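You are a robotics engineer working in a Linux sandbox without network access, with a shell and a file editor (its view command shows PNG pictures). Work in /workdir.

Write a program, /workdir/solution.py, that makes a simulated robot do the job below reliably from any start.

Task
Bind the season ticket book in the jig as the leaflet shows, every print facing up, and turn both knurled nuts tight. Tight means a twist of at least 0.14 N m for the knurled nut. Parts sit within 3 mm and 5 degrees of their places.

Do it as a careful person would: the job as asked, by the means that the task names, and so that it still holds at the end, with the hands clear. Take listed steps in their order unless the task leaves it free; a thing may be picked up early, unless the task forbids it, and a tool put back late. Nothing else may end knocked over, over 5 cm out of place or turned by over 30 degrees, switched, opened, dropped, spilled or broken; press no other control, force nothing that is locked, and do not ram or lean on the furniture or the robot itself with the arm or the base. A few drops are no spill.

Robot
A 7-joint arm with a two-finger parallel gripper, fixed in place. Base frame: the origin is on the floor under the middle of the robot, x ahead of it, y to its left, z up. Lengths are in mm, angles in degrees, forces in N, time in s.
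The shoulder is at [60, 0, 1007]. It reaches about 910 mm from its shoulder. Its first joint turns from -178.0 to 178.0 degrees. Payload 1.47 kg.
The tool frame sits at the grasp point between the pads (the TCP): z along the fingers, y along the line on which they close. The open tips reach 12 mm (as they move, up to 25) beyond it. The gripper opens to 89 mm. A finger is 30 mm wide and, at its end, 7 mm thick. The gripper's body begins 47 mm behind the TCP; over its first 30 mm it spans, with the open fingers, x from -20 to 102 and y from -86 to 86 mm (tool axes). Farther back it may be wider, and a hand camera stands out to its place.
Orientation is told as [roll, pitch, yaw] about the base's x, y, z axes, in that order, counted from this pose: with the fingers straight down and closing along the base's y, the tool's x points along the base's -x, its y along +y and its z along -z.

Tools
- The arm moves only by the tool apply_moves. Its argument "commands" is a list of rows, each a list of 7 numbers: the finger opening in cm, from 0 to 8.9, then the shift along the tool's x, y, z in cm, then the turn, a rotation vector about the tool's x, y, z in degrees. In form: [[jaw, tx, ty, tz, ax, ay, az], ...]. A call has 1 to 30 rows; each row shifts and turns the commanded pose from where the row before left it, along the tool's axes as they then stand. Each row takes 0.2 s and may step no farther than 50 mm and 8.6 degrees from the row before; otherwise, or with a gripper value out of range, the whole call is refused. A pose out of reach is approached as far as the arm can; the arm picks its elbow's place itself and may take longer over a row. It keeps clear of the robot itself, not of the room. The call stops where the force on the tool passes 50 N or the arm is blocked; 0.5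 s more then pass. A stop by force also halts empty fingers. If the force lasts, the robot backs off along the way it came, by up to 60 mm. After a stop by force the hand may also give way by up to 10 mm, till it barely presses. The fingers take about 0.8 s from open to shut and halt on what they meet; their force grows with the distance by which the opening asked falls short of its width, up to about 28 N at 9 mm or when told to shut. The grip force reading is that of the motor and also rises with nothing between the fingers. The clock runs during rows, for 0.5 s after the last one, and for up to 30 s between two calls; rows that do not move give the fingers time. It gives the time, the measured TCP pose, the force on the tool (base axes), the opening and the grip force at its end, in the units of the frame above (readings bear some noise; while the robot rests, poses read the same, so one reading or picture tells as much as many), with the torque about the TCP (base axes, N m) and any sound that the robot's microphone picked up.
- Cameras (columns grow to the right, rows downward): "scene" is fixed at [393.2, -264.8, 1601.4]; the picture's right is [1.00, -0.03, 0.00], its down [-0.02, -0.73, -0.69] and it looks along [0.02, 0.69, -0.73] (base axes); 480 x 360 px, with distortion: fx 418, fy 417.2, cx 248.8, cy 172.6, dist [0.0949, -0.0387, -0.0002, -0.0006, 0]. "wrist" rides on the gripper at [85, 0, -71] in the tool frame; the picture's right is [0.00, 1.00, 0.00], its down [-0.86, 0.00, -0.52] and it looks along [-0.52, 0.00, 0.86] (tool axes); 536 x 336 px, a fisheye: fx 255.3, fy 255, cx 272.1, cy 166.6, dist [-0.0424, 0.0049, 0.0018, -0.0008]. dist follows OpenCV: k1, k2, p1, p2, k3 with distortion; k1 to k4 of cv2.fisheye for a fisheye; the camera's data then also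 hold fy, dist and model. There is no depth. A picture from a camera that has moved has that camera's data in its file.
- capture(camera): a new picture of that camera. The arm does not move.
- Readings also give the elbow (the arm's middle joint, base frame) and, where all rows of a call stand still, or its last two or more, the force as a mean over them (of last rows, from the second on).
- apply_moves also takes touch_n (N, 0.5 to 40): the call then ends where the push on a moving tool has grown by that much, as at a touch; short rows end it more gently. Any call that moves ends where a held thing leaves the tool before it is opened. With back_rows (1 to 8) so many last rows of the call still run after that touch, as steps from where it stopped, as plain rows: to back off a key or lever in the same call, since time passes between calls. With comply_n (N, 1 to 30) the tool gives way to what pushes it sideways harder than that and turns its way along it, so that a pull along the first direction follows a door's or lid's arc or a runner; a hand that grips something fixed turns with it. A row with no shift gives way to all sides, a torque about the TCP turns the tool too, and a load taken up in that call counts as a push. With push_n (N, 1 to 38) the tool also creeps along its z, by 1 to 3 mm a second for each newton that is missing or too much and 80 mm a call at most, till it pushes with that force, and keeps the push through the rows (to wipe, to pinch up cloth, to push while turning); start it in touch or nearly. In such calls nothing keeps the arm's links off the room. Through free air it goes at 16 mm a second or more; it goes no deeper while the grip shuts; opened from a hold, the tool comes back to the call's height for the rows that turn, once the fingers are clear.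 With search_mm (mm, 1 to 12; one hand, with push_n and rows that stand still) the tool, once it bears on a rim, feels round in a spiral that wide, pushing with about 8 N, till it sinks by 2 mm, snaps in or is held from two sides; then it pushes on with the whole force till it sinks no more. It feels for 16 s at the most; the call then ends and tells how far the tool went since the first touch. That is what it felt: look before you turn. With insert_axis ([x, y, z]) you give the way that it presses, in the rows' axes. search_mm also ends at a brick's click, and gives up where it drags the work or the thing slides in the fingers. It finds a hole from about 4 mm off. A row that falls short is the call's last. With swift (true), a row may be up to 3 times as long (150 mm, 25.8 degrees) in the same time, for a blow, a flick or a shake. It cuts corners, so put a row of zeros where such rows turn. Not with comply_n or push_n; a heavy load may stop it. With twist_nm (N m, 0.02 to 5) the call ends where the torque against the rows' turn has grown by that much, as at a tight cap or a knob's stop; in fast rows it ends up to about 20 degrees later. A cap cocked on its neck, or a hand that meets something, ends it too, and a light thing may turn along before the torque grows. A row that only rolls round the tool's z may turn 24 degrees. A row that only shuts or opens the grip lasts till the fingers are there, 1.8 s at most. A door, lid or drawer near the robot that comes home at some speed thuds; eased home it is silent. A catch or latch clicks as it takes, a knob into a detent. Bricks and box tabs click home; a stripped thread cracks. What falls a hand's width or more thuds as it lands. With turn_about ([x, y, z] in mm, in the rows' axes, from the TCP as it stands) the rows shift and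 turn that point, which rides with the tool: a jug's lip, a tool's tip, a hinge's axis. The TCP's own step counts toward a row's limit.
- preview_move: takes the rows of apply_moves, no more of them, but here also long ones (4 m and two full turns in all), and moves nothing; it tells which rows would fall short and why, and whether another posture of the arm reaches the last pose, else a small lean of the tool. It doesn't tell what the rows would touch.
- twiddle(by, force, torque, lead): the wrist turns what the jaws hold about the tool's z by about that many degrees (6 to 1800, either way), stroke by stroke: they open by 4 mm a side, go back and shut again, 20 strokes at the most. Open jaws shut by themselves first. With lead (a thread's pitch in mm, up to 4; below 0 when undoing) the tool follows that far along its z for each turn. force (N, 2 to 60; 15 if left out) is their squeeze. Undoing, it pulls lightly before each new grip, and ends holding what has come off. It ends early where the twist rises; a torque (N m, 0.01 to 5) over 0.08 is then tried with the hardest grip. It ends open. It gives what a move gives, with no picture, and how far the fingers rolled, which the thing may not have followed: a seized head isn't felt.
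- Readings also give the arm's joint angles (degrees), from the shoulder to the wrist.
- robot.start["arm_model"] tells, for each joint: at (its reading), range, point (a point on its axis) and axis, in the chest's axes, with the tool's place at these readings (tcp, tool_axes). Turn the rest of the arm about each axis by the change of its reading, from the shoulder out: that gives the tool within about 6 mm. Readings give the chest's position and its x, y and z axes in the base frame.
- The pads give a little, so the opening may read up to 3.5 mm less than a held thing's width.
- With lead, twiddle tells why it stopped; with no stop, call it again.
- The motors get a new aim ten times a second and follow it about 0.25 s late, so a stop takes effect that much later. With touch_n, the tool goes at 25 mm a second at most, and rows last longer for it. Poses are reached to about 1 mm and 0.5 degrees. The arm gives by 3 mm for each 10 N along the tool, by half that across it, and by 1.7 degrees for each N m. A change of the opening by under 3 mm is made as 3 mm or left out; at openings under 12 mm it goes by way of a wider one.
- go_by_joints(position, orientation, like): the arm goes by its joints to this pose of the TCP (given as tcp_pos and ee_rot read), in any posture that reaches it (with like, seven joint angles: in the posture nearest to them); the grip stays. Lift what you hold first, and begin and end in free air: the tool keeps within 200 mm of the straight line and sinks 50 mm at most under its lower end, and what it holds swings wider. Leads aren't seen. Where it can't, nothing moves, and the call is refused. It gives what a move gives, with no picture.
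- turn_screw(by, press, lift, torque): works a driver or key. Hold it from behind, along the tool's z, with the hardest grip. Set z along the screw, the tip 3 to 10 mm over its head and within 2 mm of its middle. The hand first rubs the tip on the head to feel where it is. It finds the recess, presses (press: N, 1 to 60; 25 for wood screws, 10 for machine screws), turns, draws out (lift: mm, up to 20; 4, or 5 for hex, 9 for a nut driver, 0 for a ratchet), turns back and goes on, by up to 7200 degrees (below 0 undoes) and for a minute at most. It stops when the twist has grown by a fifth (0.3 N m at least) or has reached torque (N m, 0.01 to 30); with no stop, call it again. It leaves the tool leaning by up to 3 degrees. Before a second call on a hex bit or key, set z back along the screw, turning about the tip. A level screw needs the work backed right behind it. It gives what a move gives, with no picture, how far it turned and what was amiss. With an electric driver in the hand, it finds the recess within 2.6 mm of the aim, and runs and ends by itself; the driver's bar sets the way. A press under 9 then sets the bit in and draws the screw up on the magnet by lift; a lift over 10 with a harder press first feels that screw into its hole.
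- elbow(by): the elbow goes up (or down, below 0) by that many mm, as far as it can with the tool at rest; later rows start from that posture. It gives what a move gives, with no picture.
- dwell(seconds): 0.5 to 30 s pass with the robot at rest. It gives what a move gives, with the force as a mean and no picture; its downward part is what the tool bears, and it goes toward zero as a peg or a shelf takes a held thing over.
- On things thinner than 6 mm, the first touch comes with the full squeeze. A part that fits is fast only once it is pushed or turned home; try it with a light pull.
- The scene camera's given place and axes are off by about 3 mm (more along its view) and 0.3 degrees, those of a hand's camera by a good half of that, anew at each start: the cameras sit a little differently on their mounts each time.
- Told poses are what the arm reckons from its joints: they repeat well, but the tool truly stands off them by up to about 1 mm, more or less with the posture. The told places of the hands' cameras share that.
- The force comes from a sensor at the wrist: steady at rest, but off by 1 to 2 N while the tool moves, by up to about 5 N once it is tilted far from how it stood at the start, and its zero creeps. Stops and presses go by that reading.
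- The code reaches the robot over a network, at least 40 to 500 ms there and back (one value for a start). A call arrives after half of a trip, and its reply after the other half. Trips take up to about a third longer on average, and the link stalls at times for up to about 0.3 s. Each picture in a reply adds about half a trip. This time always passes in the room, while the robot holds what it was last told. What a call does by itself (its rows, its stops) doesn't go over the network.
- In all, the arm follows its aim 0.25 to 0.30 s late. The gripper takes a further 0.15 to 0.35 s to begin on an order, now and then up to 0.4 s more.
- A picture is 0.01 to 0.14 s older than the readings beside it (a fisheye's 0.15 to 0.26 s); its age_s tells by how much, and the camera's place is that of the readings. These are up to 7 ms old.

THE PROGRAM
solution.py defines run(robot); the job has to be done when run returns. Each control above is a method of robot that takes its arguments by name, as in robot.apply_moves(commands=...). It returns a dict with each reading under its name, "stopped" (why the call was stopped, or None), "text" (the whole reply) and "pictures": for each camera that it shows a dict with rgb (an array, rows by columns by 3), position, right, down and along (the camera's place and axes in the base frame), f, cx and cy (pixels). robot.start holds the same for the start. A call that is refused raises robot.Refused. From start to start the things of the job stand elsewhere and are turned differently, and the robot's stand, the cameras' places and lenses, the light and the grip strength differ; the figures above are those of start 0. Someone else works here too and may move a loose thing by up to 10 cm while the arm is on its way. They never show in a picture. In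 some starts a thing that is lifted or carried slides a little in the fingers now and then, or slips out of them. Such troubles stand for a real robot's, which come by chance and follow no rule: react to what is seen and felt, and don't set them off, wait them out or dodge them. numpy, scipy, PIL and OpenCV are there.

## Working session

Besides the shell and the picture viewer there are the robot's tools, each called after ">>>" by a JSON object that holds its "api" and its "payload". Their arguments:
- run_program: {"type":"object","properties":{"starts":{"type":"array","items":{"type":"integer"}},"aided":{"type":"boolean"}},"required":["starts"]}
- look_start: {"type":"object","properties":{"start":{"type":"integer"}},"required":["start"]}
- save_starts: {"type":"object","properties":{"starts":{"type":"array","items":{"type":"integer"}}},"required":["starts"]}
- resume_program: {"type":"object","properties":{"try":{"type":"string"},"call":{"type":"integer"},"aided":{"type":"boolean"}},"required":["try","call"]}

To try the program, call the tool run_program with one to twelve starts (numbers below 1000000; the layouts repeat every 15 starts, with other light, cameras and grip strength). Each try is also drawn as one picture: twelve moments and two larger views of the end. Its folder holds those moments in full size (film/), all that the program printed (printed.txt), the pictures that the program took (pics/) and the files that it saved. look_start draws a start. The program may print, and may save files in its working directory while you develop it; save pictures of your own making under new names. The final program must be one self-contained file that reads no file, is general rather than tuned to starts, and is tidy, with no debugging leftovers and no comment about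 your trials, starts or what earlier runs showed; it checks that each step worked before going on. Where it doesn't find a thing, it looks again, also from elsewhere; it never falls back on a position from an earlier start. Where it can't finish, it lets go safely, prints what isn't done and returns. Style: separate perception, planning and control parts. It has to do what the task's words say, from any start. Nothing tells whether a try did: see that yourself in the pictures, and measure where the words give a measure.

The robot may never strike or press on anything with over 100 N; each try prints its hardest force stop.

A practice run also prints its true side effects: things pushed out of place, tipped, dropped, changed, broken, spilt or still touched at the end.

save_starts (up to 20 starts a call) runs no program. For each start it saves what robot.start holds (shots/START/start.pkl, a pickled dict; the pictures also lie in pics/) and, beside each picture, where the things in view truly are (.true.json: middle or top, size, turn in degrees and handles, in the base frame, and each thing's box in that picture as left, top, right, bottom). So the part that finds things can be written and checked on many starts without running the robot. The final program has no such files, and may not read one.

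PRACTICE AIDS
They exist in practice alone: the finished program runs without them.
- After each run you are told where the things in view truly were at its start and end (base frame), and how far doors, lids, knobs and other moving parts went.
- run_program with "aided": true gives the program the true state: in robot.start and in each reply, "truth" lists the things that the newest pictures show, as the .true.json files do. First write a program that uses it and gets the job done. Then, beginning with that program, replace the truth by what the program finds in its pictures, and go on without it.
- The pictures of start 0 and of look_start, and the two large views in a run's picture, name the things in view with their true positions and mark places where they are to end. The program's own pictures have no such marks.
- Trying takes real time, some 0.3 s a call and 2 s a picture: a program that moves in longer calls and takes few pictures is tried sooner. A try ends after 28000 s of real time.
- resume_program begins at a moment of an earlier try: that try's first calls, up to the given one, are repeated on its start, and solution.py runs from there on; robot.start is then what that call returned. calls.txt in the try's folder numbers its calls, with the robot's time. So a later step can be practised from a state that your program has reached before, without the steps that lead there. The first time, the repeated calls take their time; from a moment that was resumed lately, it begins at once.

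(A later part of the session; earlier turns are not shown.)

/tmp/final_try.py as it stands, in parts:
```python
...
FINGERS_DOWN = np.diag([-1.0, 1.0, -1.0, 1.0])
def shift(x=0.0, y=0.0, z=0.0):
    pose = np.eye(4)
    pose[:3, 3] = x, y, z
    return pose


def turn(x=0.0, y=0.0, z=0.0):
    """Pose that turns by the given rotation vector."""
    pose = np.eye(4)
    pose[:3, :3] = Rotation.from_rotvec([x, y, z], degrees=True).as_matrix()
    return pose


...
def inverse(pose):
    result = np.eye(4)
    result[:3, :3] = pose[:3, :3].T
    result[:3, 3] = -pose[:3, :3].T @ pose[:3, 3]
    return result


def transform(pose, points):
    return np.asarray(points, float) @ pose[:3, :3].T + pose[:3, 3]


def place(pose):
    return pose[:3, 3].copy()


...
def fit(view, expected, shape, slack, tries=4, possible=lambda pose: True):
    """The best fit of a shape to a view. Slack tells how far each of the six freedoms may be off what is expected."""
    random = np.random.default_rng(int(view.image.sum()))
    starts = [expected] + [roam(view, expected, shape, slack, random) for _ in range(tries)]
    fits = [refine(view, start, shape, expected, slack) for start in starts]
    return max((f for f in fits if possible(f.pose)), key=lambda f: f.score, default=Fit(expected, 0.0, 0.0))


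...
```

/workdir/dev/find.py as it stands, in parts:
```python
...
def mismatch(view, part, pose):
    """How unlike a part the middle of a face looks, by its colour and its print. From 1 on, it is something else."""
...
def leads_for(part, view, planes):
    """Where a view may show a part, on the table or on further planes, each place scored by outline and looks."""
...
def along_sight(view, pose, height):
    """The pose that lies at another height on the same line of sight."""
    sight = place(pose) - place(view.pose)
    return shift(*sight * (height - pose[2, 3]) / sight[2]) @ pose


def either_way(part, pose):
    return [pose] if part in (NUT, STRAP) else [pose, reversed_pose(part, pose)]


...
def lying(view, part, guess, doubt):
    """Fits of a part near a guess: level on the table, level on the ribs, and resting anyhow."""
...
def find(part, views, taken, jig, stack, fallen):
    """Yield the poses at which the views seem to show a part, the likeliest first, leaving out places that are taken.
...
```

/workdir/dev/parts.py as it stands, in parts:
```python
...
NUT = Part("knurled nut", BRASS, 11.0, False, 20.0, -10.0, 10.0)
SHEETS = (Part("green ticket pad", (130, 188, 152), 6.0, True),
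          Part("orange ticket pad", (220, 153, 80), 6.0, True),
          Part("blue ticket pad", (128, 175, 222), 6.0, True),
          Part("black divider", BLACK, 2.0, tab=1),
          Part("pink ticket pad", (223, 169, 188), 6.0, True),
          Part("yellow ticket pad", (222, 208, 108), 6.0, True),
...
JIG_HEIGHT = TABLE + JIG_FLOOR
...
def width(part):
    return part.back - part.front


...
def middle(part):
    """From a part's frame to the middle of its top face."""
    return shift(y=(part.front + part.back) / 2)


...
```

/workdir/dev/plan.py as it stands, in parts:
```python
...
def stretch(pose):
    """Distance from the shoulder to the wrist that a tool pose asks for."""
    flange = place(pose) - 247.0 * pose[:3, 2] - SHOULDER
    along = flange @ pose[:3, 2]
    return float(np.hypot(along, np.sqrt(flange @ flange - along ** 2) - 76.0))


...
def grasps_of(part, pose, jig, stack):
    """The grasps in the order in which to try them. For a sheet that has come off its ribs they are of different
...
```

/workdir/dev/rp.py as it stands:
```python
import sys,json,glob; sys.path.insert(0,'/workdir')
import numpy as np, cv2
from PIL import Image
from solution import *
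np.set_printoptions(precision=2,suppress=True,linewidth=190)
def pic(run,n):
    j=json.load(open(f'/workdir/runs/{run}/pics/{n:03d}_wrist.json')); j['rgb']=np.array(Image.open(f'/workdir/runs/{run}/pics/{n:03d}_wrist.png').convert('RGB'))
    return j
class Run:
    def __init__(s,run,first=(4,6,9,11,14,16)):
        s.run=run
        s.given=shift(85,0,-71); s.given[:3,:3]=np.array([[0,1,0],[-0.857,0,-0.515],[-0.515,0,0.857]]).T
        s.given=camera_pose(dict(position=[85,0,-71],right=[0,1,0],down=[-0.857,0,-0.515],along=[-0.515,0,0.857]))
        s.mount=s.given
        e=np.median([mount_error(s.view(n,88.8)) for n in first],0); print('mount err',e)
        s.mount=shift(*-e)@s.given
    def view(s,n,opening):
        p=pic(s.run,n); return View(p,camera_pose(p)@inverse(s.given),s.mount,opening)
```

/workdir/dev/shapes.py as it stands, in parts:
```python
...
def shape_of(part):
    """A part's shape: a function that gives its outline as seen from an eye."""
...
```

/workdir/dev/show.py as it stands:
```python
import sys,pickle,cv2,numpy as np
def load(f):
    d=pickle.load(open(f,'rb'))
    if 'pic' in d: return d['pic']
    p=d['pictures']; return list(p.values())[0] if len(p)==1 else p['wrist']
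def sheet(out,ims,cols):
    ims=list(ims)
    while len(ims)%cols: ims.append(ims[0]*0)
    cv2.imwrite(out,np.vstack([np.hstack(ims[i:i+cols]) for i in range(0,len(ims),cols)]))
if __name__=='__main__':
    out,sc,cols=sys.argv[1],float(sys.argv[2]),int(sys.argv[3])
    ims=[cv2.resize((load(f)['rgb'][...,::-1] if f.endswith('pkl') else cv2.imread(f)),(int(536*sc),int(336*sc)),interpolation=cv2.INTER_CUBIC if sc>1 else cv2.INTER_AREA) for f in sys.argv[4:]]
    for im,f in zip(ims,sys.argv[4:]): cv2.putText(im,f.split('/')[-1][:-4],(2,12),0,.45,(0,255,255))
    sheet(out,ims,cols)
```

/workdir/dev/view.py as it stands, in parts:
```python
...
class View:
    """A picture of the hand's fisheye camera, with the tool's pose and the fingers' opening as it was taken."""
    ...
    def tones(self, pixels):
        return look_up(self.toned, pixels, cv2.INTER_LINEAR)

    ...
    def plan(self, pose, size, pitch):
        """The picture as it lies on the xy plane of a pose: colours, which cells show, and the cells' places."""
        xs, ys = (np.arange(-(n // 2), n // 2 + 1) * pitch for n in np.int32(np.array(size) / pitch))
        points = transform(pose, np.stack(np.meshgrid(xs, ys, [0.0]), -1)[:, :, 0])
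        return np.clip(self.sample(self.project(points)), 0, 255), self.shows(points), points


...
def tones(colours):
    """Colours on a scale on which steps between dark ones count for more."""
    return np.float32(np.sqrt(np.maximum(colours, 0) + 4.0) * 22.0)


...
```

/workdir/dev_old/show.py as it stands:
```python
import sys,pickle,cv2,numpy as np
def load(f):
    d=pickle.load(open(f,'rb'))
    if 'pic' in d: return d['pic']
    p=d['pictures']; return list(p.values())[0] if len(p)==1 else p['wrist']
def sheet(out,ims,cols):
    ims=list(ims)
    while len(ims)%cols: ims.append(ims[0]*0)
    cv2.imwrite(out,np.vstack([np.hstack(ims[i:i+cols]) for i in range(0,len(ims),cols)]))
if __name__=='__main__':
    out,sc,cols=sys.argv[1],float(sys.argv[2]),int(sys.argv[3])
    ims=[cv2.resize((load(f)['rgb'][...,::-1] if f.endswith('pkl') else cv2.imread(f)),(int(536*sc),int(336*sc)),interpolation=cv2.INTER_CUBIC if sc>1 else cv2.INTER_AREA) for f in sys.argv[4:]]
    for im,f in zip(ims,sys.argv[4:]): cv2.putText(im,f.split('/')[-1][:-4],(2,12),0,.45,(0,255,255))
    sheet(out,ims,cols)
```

View /workdir/v/a.png

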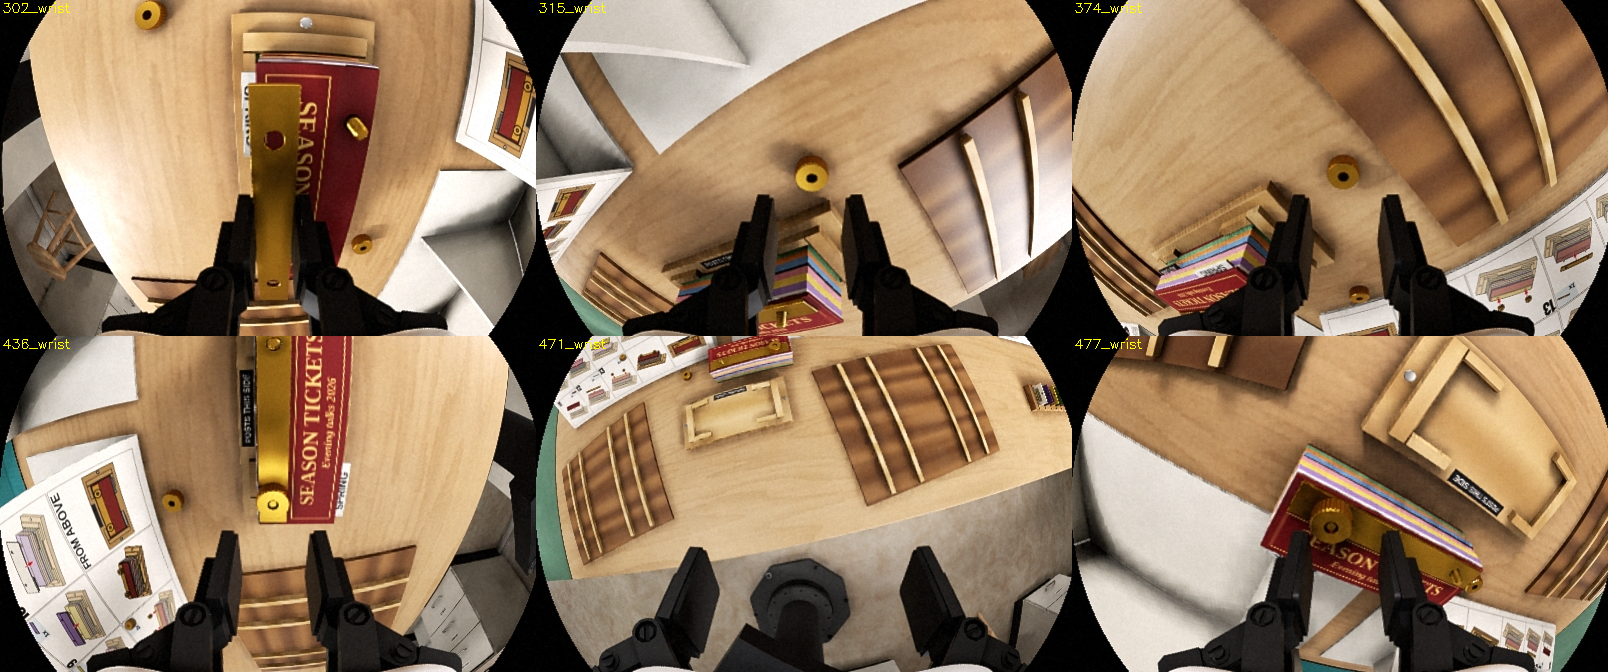

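```bash
cd /workdir; python3 dev/show.py v/a.png 0.75 4 runs/046_start102/pics/{106,121,137,146,321,324,326,337,348,351,353,355,357,359,361,370,375,381,383,385,387,389,391,394}_wrist.png; grep -h "nut\b.*depth\|  in \|touch at\|depth" runs/04[0-3]*/log.txt | cut -c1-150 | head -60; sed -n '/def nut_is_in/,/def add_nut/p' dev/job.py
```

```text
[305 p35 714s]   in [ 0.33 -0.71  3.51 -0.3   0.3  -0.08] z 835.2 F [-0.4, -0.7, 1.2] w 20.0 J [ 29  38  35  93 -25  56 -60] row 9: touch
[333 p36 918s]   in [ 0.19  0.64  4.1   0.2  -0.1   0.12] z 834.8 F [0.5, -0.7, 1.0] w 20.0 J [ 26  33  27  97 -18  53 -72] row 9: touch
[269 p31 581s]   in [ 0.28 -0.01  4.5   0.6  -0.3   0.39] z 833.6 F [0.1, 0.6, 0.3] w 19.5 J [ 27  26  29 108 -17  49 -68] row 2: it sank and bears ag
[297 p32 778s]   in [ 0.19 -0.38  3.99  0.    0.1  -0.32] z 834.9 F [0.0, 0.3, 0.2] w 20.0 J [ 12  25  34 111 -19  48 -77] row 9: touch
[292 p36 641s]   in [-0.26  0.6   3.31  0.1  -0.4   0.15] z 835.4 F [0.1, -0.2, 0.9] w 19.6 J [ 37  46  28  76 -23  63 -66] row 8: touch
[337 p39 886s]   in [-0.14  0.45  3.62  1.1  -0.5  -0.14] z 835.4 F [0.0, -0.2, 0.9] w 19.1 J [ 38  42  15  79 -12  61 -80] row 2: it sank and bears a
[291 p35 559s]   in [ 0.63  0.24  4.14 -0.   -0.2   0.07] z 835.3 F [0.2, 0.3, 0.1] w 19.9 J [ 31  42  24  81 -18  59 -76] row 9: touch
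[320 p36 763s]   in [-1.3   2.21  3.93  1.3  -0.39  0.57] z 834.9 F [-0.2, 0.1, 0.3] w 19.9 J [ 21  45  27  78 -21  63 -82] row 2: it sank and bears a
[294 p33 777s]   in [-0.15  0.04  3.95 -0.2   0.   -0.  ] z 834.3 F [-0.1, 0.1, 0.4] w 19.5 J [ 31  28  31 107 -18  49 -62] row 9: touch
[322 p34 991s]   in [-0.45 -0.43  3.76  0.1   0.1  -0.  ] z 835.1 F [0.0, -0.4, 0.5] w 20.0 J [ 33  22  18 111  -9  47 -78] row 9: touch
[308 p35 679s]   in [ 1.17 -0.98  4.15 -0.8  -0.41  1.2 ] z 834.4 F [1.3, -3.7, 4.6] w 19.6 J [ 34  43  26  81 -21  59 -68] 
[336 p36 875s]   in [ 0.59 -0.52  3.32 -0.1  -0.5  -0.  ] z 835.5 F [0.7, 0.3, -1.3] w 19.1 J [ 24  42  28  82 -22  60 -76] row 8: touch
[282 p33 613s]   in [ 0.43 -0.34  3.87  0.2   0.    0.13] z 834.1 F [-0.2, -0.2, 0.5] w 19.2 J [ 34  36  30  93 -21  56 -63] row 9: touch
[312 p34 818s]   in [-0.43  0.14  3.76  0.2   0.1  -0.07] z 834.9 F [0.0, 0.0, 0.5] w 19.2 J [ 25  33  29  97 -19  54 -73] row 9: touch
[314 p37 666s]   in [-0.03 -0.04  3.96  0.   -0.2   0.36] z 834.6 F [-0.1, 0.3, -0.1] w 19.5 J [ 38  46  27  76 -22  62 -65] row 9: touch
[345 p38 884s]   in [-0.68  0.03  5.02  0.4   0.1   0.26] z 833.5 F [0.2, 0.8, 0.6] w 19.1 J [ 28  44  28  80 -22  61 -73] row 2: it sank and bears ag
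    def nut_is_in(self, depth):
        """Whether the held nut, which touches at a depth below the post's tip, is on the post or can be felt onto it.
        A nut that has caught takes the book along, so in doubt it is lifted by less than the jig's walls are high."""
        arm = self.arm
        touched, unladen = arm.pose[2, 3], arm.load
        if depth >= NUT_ENTRY or arm.feel(3.0) or arm.pose[2, 3] < touched - 1.2:
            return True
        arm.move(raised(arm.aim, 4.0), rest=3)
        say('  pull', arm.load - unladen, state(arm))  #dbg
        if arm.load < unladen + 1.5:
            return False
        arm.move(raised(arm.aim, -4.0), step=1.5)
        return True

    def start_nut(self, x):
        """Lower a nut till the post's tip is in its bore, and give it its first turn."""
        arm = self.arm
        self.fetch(NUT)
        protruding = self.held[2, 3] + NUT.thickness - tip_depth(2 * NUT_RADIUS)
        on_tip = self.at_post(x, POST_HEIGHT - self.stack + protruding)
        arm.travel(raised(on_tip, 8.0))
        arm.settle(raised(on_tip, 6.0))
        for offset in ((0, 0), (2, 0), (-1, 2), (-1, -2)):
            arm.move(at_height(on_tip @ shift(*offset), arm.aim[2, 3]))
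            missed = arm.lower(arm.aim[2, 3] - on_tip[2, 3] + 8.0, touch=2.0, step=1.5)
            say('  touch', difference(on_tip, arm.pose), state(arm))  #dbg
            if missed or not self.holding():
                break
            if self.nut_is_in(on_tip[2, 3] - arm.pose[2, 3]) and self.holding():
                say('  in', difference(on_tip, arm.pose), state(arm))  #dbg
                arm.move(at_height(on_tip, arm.aim[2, 3]))
                self.part = None
                self.turn_nut(360)
                say('  twist', difference(self.at_post(x, NUT_CLEARANCE), arm.pose), state(arm))  #dbg
                return
        raise Trouble("the nut does not go onto the post")

    def add_nut(self, x):
```

View /workdir/v/a.png

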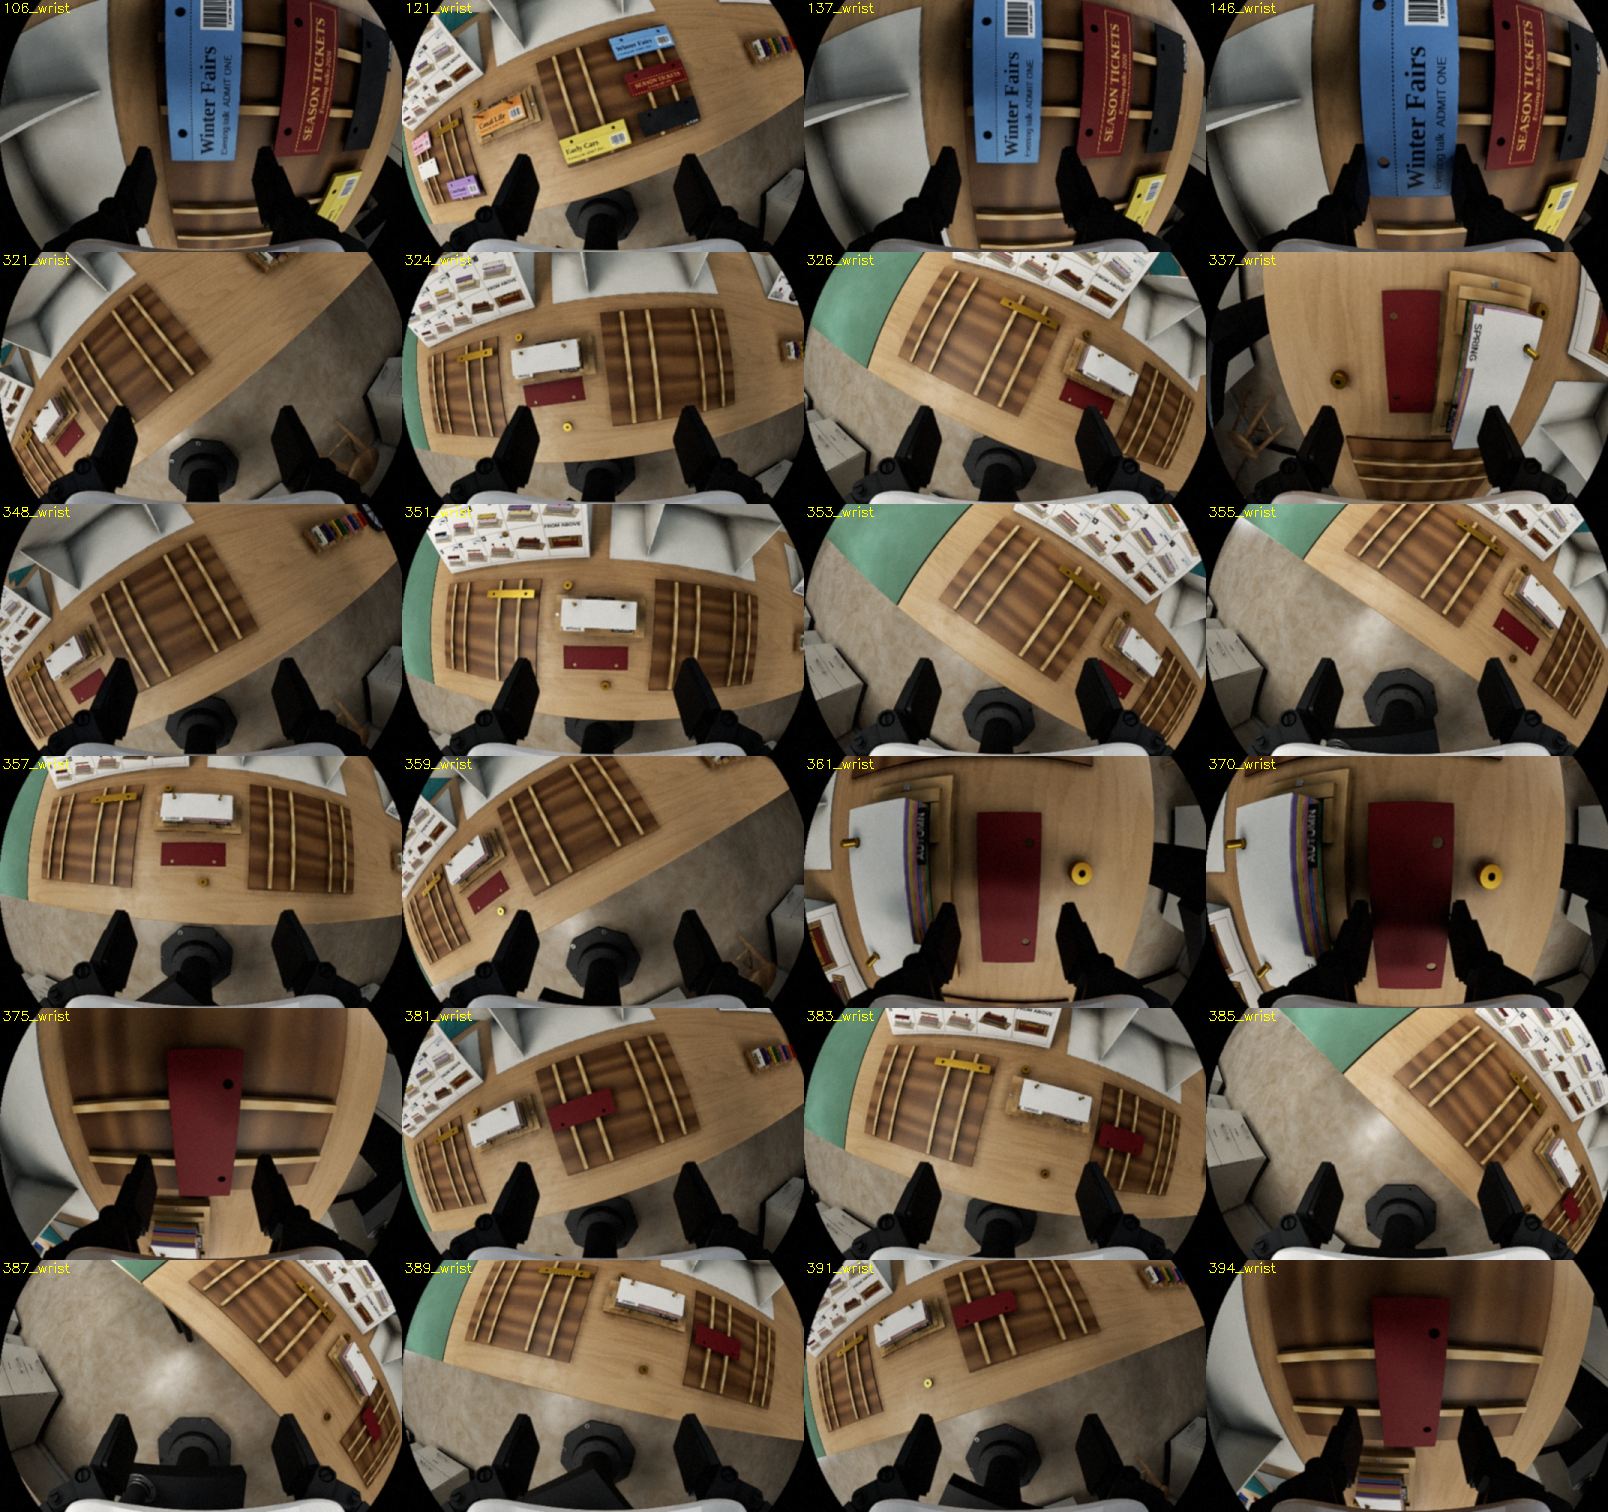

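```bash
cd /workdir; cat > /tmp/a2.py <<'E'
import sys; sys.path.insert(0,'/workdir/dev')
from rp import *
import pickle
def det(view,part,pose):
    colours, shown, _ = view.plan(pose @ middle(part), (min(64.0, part.length - 6), width(part) - 6), 1.0)
    d=np.linalg.norm(tones(colours) - tones(cv2.medianBlur(np.uint8(colours), 13)), axis=-1)
    c2, s2, _ = view.plan(pose @ middle(part), (64, 36), 1.0); c2=cv2.GaussianBlur(c2,(0,0),0.8)
    d2=np.linalg.norm(tones(c2) - tones(cv2.medianBlur(np.uint8(c2), 13)), axis=-1)
    return np.r_[np.percentile(d[shown],[88,97]),np.percentile(d2[s2],[50,88,97])]
R=Run('046_start102'); FC=SHEETS[8]
for n,op in ((337,89),(361,64),(375,64),(394,64)):
    v=R.view(n,op); best=None
    back=FC._replace(printed=False)
    L=sorted(leads_for(back,v,[]),key=lambda l:-l.score)
    if not L: print(n,'no lead'); continue
    f=max(lying(v,FC,L[0].pose,4.0),key=lambda f:f.score); print('down',n,place(f.pose),round(f.score,2),det(v,FC,f.pose),mismatch(v,FC,f.pose),mismatch(v,back,f.pose))
for run in ('043_start85','043_start86','043_start87','042_start82','042_start83'):
  for part in SHEETS:
    if not part.printed: continue
    fs=sorted(glob.glob(f'/workdir/runs/{run}/*_{part.name.split()[0]}.pkl'))
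    if not fs: continue
    d=pickle.load(open(fs[0],'rb')); v=View(d['pic'],d['tool'],d['mount'],d['opening'])
    L=sorted(leads_for(part,v,[]),key=lambda l:-l.score)
    if L:
        f=max([fit(v,p,shape_of(part),np.array([3,3,.5,.3,.3,3])) for p in either_way(part,along_sight(v,L[0].pose,755+part.thickness))],key=lambda f:f.score); print(run,part.name[:6],round(f.score,2),det(v,part,f.pose))
E
python3 /tmp/a2.py > /tmp/a2.out 2>&1 &
cat > /tmp/a3.py <<'E'
import sys; sys.path.insert(0,'/workdir/dev')
from rp import *
R=Run('046_start100'); jig=shift(503,432,JIG_HEIGHT)@turn(z=-45)
for S in ((343,345,347,349,351,354),(360,362,364,366,369,371),(409,411,413,415,417,419),(423,425,428,430,432,434)):
    views=[R.view(n,88.8) for n in S]
    print(S)
    for pose in islice(find(NUT,views,[],jig,48.0,True),5):
        print('  ',place(pose),transform(inverse(jig),place(pose)),len(grasps_of(NUT,pose,jig,48.0)),stretch(pose@shift(z=16)@FINGERS_DOWN))
E
python3 /tmp/a3.py; wait; cat /tmp/a2.out; grep -h "  touch" runs/04[0-3]*/log.txt | cut -c1-100 | awk '{print}' | head -40
```

```text
mount err [ 1.96  0.63 -4.81]
(343, 345, 347, 349, 351, 354)
   [361.6  437.45 751.03] [-103.84  -96.13   -0.97] 60 455.39792591221106
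   [519.21 568.8  750.92] [-85.27 108.19  -1.08] 0 655.1507063303941
   [519.11 568.69 750.95] [-85.26 108.04  -1.05] 0 655.0182106872611
   [512.94 566.37 750.63] [-87.98 102.04  -1.37] 0 649.0312211511895
   [519.16 569.37 751.15] [-85.71 108.57  -0.85] 0 655.2655821158312
(360, 362, 364, 366, 369, 371)
   [382.31 516.29 751.26] [-144.94  -25.74   -0.74] 60 532.6066145067814
   [518.54 568.67 751.04] [-85.65 107.63  -0.96] 0 654.2898204920021
   [518.54 568.73 751.03] [-85.69 107.67  -0.97] 0 654.3700926766451
   [382.26 516.31 751.27] [-144.99  -25.76   -0.73] 60 532.5549982516453
   [519.22 568.95 751.07] [-85.37 108.31  -0.93] 0 655.724858947637
(409, 411, 413, 415, 417, 419)
   [519.4  568.48 750.96] [-84.91 108.1   -1.04] 0 654.8954081305017
   [519.42 568.46 750.96] [-84.88 108.1   -1.04] 0 654.9124721667873
   [518.68 568.62 750.99] [-85.52 107.69  -1.01] 0 654.3392143660487
   [518.69 568.22 750.96] [-85.23 107.42  -1.04] 0 654.2320077517629
   [479.81 479.03 812.74] [-49.65  16.85  60.74] 66 565.1840236859521
(423, 425, 428, 430, 432, 434)
   [519.44 568.24 750.96] [-84.71 107.96  -1.04] 0 654.9386635399152
   [519.43 568.22 750.96] [-84.71 107.94  -1.04] 0 654.953281262935
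   [478.55 477.19 814.04] [-49.25  14.66  62.04] 66 562.3540996639441
   [518.72 569.51 751.08] [-86.11 108.35  -0.92] 0 655.3717182329561
   [513.29 566.48 750.7 ] [-87.82 102.36  -1.3 ] 0 649.2197899401858
mount err [ 2.71  0.03 -1.72]
down 337 [400.28 406.87 743.1 ] 1.46 [11.52 15.76  3.26  6.39  8.37] 0.7613686919212341 0.3839036524295807
down 361 [387.26 393.71 744.13] 1.55 [12.33 17.74  2.84  5.92  8.51] 0.6765759587287903 0.4109252989292145
down 375 [562.97 293.55 757.91] 1.49 [ 8.57 11.56  2.17  4.43  5.83] 1.0380674600601196 0.2856845259666443
down 394 [563.09 293.48 758.38] 1.46 [ 8.64 11.8   2.23  4.32  5.8 ] 1.0169116258621216 0.28808337450027466
043_start85 green  1.78 [ 66.3  180.82   7.74  45.64 116.18]
043_start85 orange 1.78 [ 74.09 195.88   9.37  52.13 128.56]
043_start85 blue t 1.76 [ 63.32 179.58   7.52  43.51 124.98]
043_start85 pink t 1.74 [ 63.93 193.2    8.45  46.18 118.26]
043_start85 yellow 1.8 [ 45.31 144.69   4.8   34.29  92.85]
043_start85 purple 1.78 [ 72.03 187.92   8.65  47.33 111.15]
043_start85 front  1.55 [118.25 199.12  21.51  78.07 121.23]
043_start86 green  1.8 [ 67.62 196.17   7.38  47.33 119.91]
043_start86 orange 1.78 [ 74.39 191.74   9.95  51.18 127.44]
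043_start86 blue t 1.77 [ 57.15 189.16   7.99  42.37 116.59]
043_start86 pink t 1.78 [ 78.27 254.07   8.34  51.82 134.6 ]
043_start86 yellow 1.83 [ 37.74 154.72   3.9   33.3  101.19]
043_start86 purple 1.76 [ 70.14 189.8    9.19  50.52 111.01]
043_start86 front  1.54 [117.72 182.42  19.09  68.99 106.27]
043_start87 green  1.78 [ 69.05 196.66   8.19  48.34 121.41]
043_start87 orange 1.79 [ 77.54 196.58   9.57  51.99 132.6 ]
043_start87 blue t 1.76 [ 69.52 203.53   7.58  47.1  128.51]
043_start87 pink t 1.75 [ 76.57 198.48  10.36  52.62 119.16]
043_start87 yellow 1.72 [ 44.13 157.22   3.7   35.98  97.01]
043_start87 purple 1.71 [ 68.08 177.14   8.24  44.84 104.26]
043_start87 front  1.54 [119.36 190.46  21.06  76.73 111.38]
042_start82 green  1.75 [ 50.94 123.46   7.69  40.51  88.32]
042_start82 orange 1.73 [ 54.26 136.94   8.68  44.15 100.13]
042_start82 blue t 1.72 [ 46.83 119.88   8.64  36.48  87.97]
042_start82 pink t 1.74 [ 49.83 130.77   8.22  43.67  93.4 ]
042_start82 yellow 1.77 [ 39.59 111.78   4.11  31.77  79.16]
042_start82 purple 1.73 [ 51.66 124.78   9.68  44.58  84.91]
042_start82 front  1.42 [ 87.35 129.37  18.22  67.03  93.82]
042_start83 green  1.77 [ 55.76 150.47   6.86  42.6   98.9 ]
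042_start83 orange 1.77 [ 60.45 176.02   8.9   46.8  117.65]
042_start83 blue t 1.8 [ 57.54 156.83   8.86  42.5  109.75]
042_start83 pink t 1.72 [ 59.91 172.81   7.94  48.1  111.81]
042_start83 yellow 1.78 [ 47.63 146.86   3.94  35.    94.99]
042_start83 purple 1.74 [ 61.78 159.37   8.92  46.31  97.73]
042_start83 front  1.57 [104.76 173.29  22.36  73.   112.31]
[476 p86 940s]   touch [ 0.49 -0.09  0.08 -0.1  -0.3   0.35] z 838.2 F [0.4, -0.3, -0.2] w 19.5 J [ 
[483 p86 958s]   touch [ 2.05 -0.24 -6.12  0.2  -0.2  -0.15] z 844.4 F [0.2, -0.2, 1.0] w 19.1 J [ 1
[302 p43 623s]   touch [ 0.02 -0.42  4.05 -0.2  -0.2  -0.36] z 834.0 F [0.1, 0.1, -1.4] w 19.5 J [ 6
[329 p44 820s]   touch [ 0.   -0.31  4.59  0.3  -0.2   0.24] z 833.9 F [0.2, 0.5, 0.3] w 19.5 J [ 25
[305 p35 714s]   touch [ 0.33 -0.71  3.51 -0.3   0.3  -0.08] z 835.2 F [-0.4, -0.7, 1.2] w 20.0 J [ 
[333 p36 918s]   touch [ 0.19  0.64  4.1   0.2  -0.1   0.12] z 834.8 F [0.5, -0.7, 1.0] w 20.0 J [ 2
[268 p31 573s]   touch [ 0.49  0.48  0.6  -0.   -0.    0.08] z 837.5 F [0.2, 0.3, 0.0] w 19.5 J [ 26
[297 p32 778s]   touch [ 0.19 -0.38  3.99  0.    0.1  -0.32] z 834.9 F [0.0, 0.3, 0.2] w 20.0 J [ 12
[292 p36 641s]   touch [-0.26  0.6   3.31  0.1  -0.4   0.15] z 835.4 F [0.1, -0.2, 0.9] w 19.6 J [ 3
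[336 p39 876s]   touch [-0.36  0.8  -0.08 -0.2  -0.3  -0.35] z 839.1 F [0.4, 0.1, 1.3] w 19.1 J [ 38
[291 p35 559s]   touch [ 0.63  0.24  4.14 -0.   -0.2   0.07] z 835.3 F [0.2, 0.3, 0.1] w 19.9 J [ 31
[319 p36 755s]   touch [ 0.26  0.52  0.13 -0.2  -0.1   0.27] z 838.7 F [-0.3, -0.3, 0.5] w 19.9 J [ 
[294 p33 777s]   touch [-0.15  0.04  3.95 -0.2   0.   -0.  ] z 834.3 F [-0.1, 0.1, 0.4] w 19.5 J [ 3
[322 p34 991s]   touch [-0.45 -0.43  3.76  0.1   0.1  -0.  ] z 835.1 F [0.0, -0.4, 0.5] w 20.0 J [ 3
[307 p35 662s]   touch [-0.16  0.66  0.75  0.1   0.1   0.2 ] z 837.8 F [0.2, -0.4, -0.7] w 20.0 J [ 
[336 p36 875s]   touch [ 0.59 -0.52  3.32 -0.1  -0.5  -0.  ] z 835.5 F [0.7, 0.3, -1.3] w 19.1 J [ 2
[282 p33 613s]   touch [ 0.43 -0.34  3.87  0.2   0.    0.13] z 834.1 F [-0.2, -0.2, 0.5] w 19.2 J [ 
[312 p34 818s]   touch [-0.43  0.14  3.76  0.2   0.1  -0.07] z 834.9 F [0.0, 0.0, 0.5] w 19.2 J [ 25
[314 p37 666s]   touch [-0.03 -0.04  3.96  0.   -0.2   0.36] z 834.6 F [-0.1, 0.3, -0.1] w 19.5 J [ 
[344 p38 875s]   touch [ 0.66  0.1   1.02 -0.2  -0.3  -0.04] z 837.5 F [-0.6, 0.1, -0.1] w 19.5 J [ 
```

```bash
cd /workdir; cat dev/parts.py | sed -n 1,40p; grep -n "PADS\|SHEETS\|\.direct\|Grasp(" dev/{parts,hand,view,fit,shapes,find,plan,arm,job}.py; sed -n '/def put_aside/,/def seat_cover/p' dev/job.py; awk '{printf "%s:%s:%s ", $1,$2,substr($4,1,3)}' runs/046_start102/calls.txt | tr ' ' '\n' | sed -n 325,345p | tr '\n' ' '; ls runs/046_start102/pics/*wrist.png | grep -n "375_\|394_"; grep -n capture runs/046_start102/calls.txt | sed -n 53,64p
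```

```text
# ---------------------------------------------------------------------------------------------------------------
# The kit and the hand
# ---------------------------------------------------------------------------------------------------------------

Part = namedtuple("Part", "name colour thickness printed length front back tab",
                  defaults=(False, 140.0, -42.0, 10.0, 0))

BRASS, RED, BLACK = (165, 120, 35), (125, 38, 42), (34, 35, 39)
BACK_COVER = Part("back cover", RED, 3.0)
STRAP = Part("binding strap", BRASS, 3.0, False, 131.4, -8.7, 8.7)
NUT = Part("knurled nut", BRASS, 11.0, False, 20.0, -10.0, 10.0)
SHEETS = (Part("green ticket pad", (130, 188, 152), 6.0, True),
          Part("orange ticket pad", (220, 153, 80), 6.0, True),
          Part("blue ticket pad", (128, 175, 222), 6.0, True),
          Part("black divider", BLACK, 2.0, tab=1),
          Part("pink ticket pad", (223, 169, 188), 6.0, True),
          Part("yellow ticket pad", (222, 208, 108), 6.0, True),
          Part("purple ticket pad", (165, 134, 192), 6.0, True),
          Part("white divider", (225, 223, 222), 2.0, tab=-1),
          Part("front cover", RED, 3.0, True),
          STRAP)
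PADS = [part for part in SHEETS if part.name.endswith("pad")]

POST_X, POST_RADIUS, POST_HEIGHT, THREAD_PITCH = 45.0, 3.0, 56.5, 1.0
HOLE_RADIUS, NUT_RADIUS, NUT_BORE = 3.6, 10.0, 3.1
TABLE, RIB_HEIGHT, JIG_FLOOR, JIG_WALL = 740.0, 15.0, 12.0, 7.0
JIG_HEIGHT = TABLE + JIG_FLOOR
JIG_BASE = np.array([95.0, 42.0])
SEAT = shift(y=16.0, z=BACK_COVER.thickness)


def width(part):
    return part.back - part.front


def grip_width(part):
    return 2 * POST_RADIUS if part is BACK_COVER else width(part)


dev/parts.py:13:SHEETS = (Part("green ticket pad", (130, 188, 152), 6.0, True),
dev/parts.py:23:PADS = [part for part in SHEETS if part.name.endswith("pad")]
dev/find.py:94:    if part in PADS:
dev/find.py:95:        gaps = {pad: abs(wrap(hue(pad.colour) - hue(colours[shown].mean(0)))) for pad in PADS}
dev/find.py:96:        doubts.append(gaps[part] / (gaps[part] + min(gaps[pad] for pad in PADS if pad is not part)) / 0.75)
dev/plan.py:82:            yield Grasp(middle(part) @ tips @ hand, width(part) + 12.0, lean < 5)
dev/plan.py:87:        yield Grasp(shift(x=side * POST_X, z=POST_HEIGHT - 8.0) @ turn(z=90 - 90 * side) @ FINGERS_DOWN, 40.0, True)
dev/plan.py:99:            yield Grasp(tool, 2 * NUT_RADIUS + 12.0, offset == 0)
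dev/plan.py:125:            yield Grasp(inverse(pose) @ tips @ shift(z=-tip_depth(0.0)), 0.0, False)
dev/plan.py:171:    if part not in SHEETS:
dev/plan.py:175:    pinch = part not in PADS and not on_ribs(part, pose)
dev/job.py:108:        if grasp.direct and part in SHEETS and on_ribs(part, pose):
dev/job.py:110:        if grasp.direct and part is NUT and underside(part, pose) < TABLE + 3.0:
dev/job.py:133:        if not grasp.direct:
dev/job.py:137:            if not (found and found[1].direct):
dev/job.py:350:                *((f"put on the {part.name}", self.add_sheet, part) for part in SHEETS),
    def put_aside(self):
        """Lay the held part on a place that has become free, or in front of the jig. Returns its pose there."""
        arm, part = self.arm, self.part
        places = self.free_table if part is NUT else self.free_ribs
        spot = places[0] if places else at_height(self.jig @ shift(y=-110.0), TABLE)
        poses = [spot @ turn(z=angle) @ shift(z=part.thickness) @ inverse(middle(part))
                 for angle in range(0, 360, 45 if part is NUT else 180)]
        pose = min(poses, key=lambda p: (not reachable(self.tool_for(p)),
                                         abs(wrist_spin(self.tool_for(p)) - wrist_spin(arm.pose))))
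        arm.travel(self.tool_for(raised(pose, 20.0)))
        arm.lower(22.0)
        say('  put aside', difference(pose, self.arm.pose @ self.held), state(self.arm))  #dbg
        self.release()
        return pose

    def release(self):
        self.arm.grip(grip_width(self.part) + 12.0)
        self.part = None

    def recover(self):
        """Get the hand empty and clear after a step that went wrong."""
        if self.holding():
            self.put_aside()
        else:
            self.arm.grip(min(self.arm.opening + 12.0, FULL_OPENING))
        self.arm.rise()
        self.part, self.views = None, []

    # The jig and the back cover

    def find_jig(self):
        """Get the first views, correct the camera's mount by them, and measure the jig."""
        self.survey()
        self.arm.mount = shift(*-np.median([mount_error(view) for view in self.views], 0)) @ self.arm.mount
        for view in self.views:
            view.pose = view.tool @ self.arm.mount
        guess = find_jig(self.views)
        self.jig = None if guess is None else measure_jig(self.look_at_jig(guess), guess)
        if self.jig is None:
            raise Trouble("the jig was not found")

    def seat_cover(self):
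325:706.9:cap 326:710.7:app 327:712.8:app 328:714.2:app 329:717.0:app 330:717.1:cap 331:720.2:app 332:721.7:app 333:724.9:app 334:727.1:go_ 335:729.8:app 336:730.0:cap 337:732.9:app 338:733.0:cap 339:736.0:app 340:736.2:cap 341:738.3:app 342:738.5:cap 343:741.0:app 344:741.2:cap 345:743.7:app 57:runs/046_start102/pics/375_wrist.png
64:runs/046_start102/pics/394_wrist.png
315:315 681.9 s capture
317:317 695.5 s capture
325:325 706.9 s capture
330:330 717.1 s capture
336:336 730.0 s capture
338:338 733.0 s capture
340:340 736.2 s capture
342:342 738.5 s capture
344:344 741.2 s capture
346:346 743.9 s capture
348:348 756.1 s capture
352:352 765.5 s capture
```

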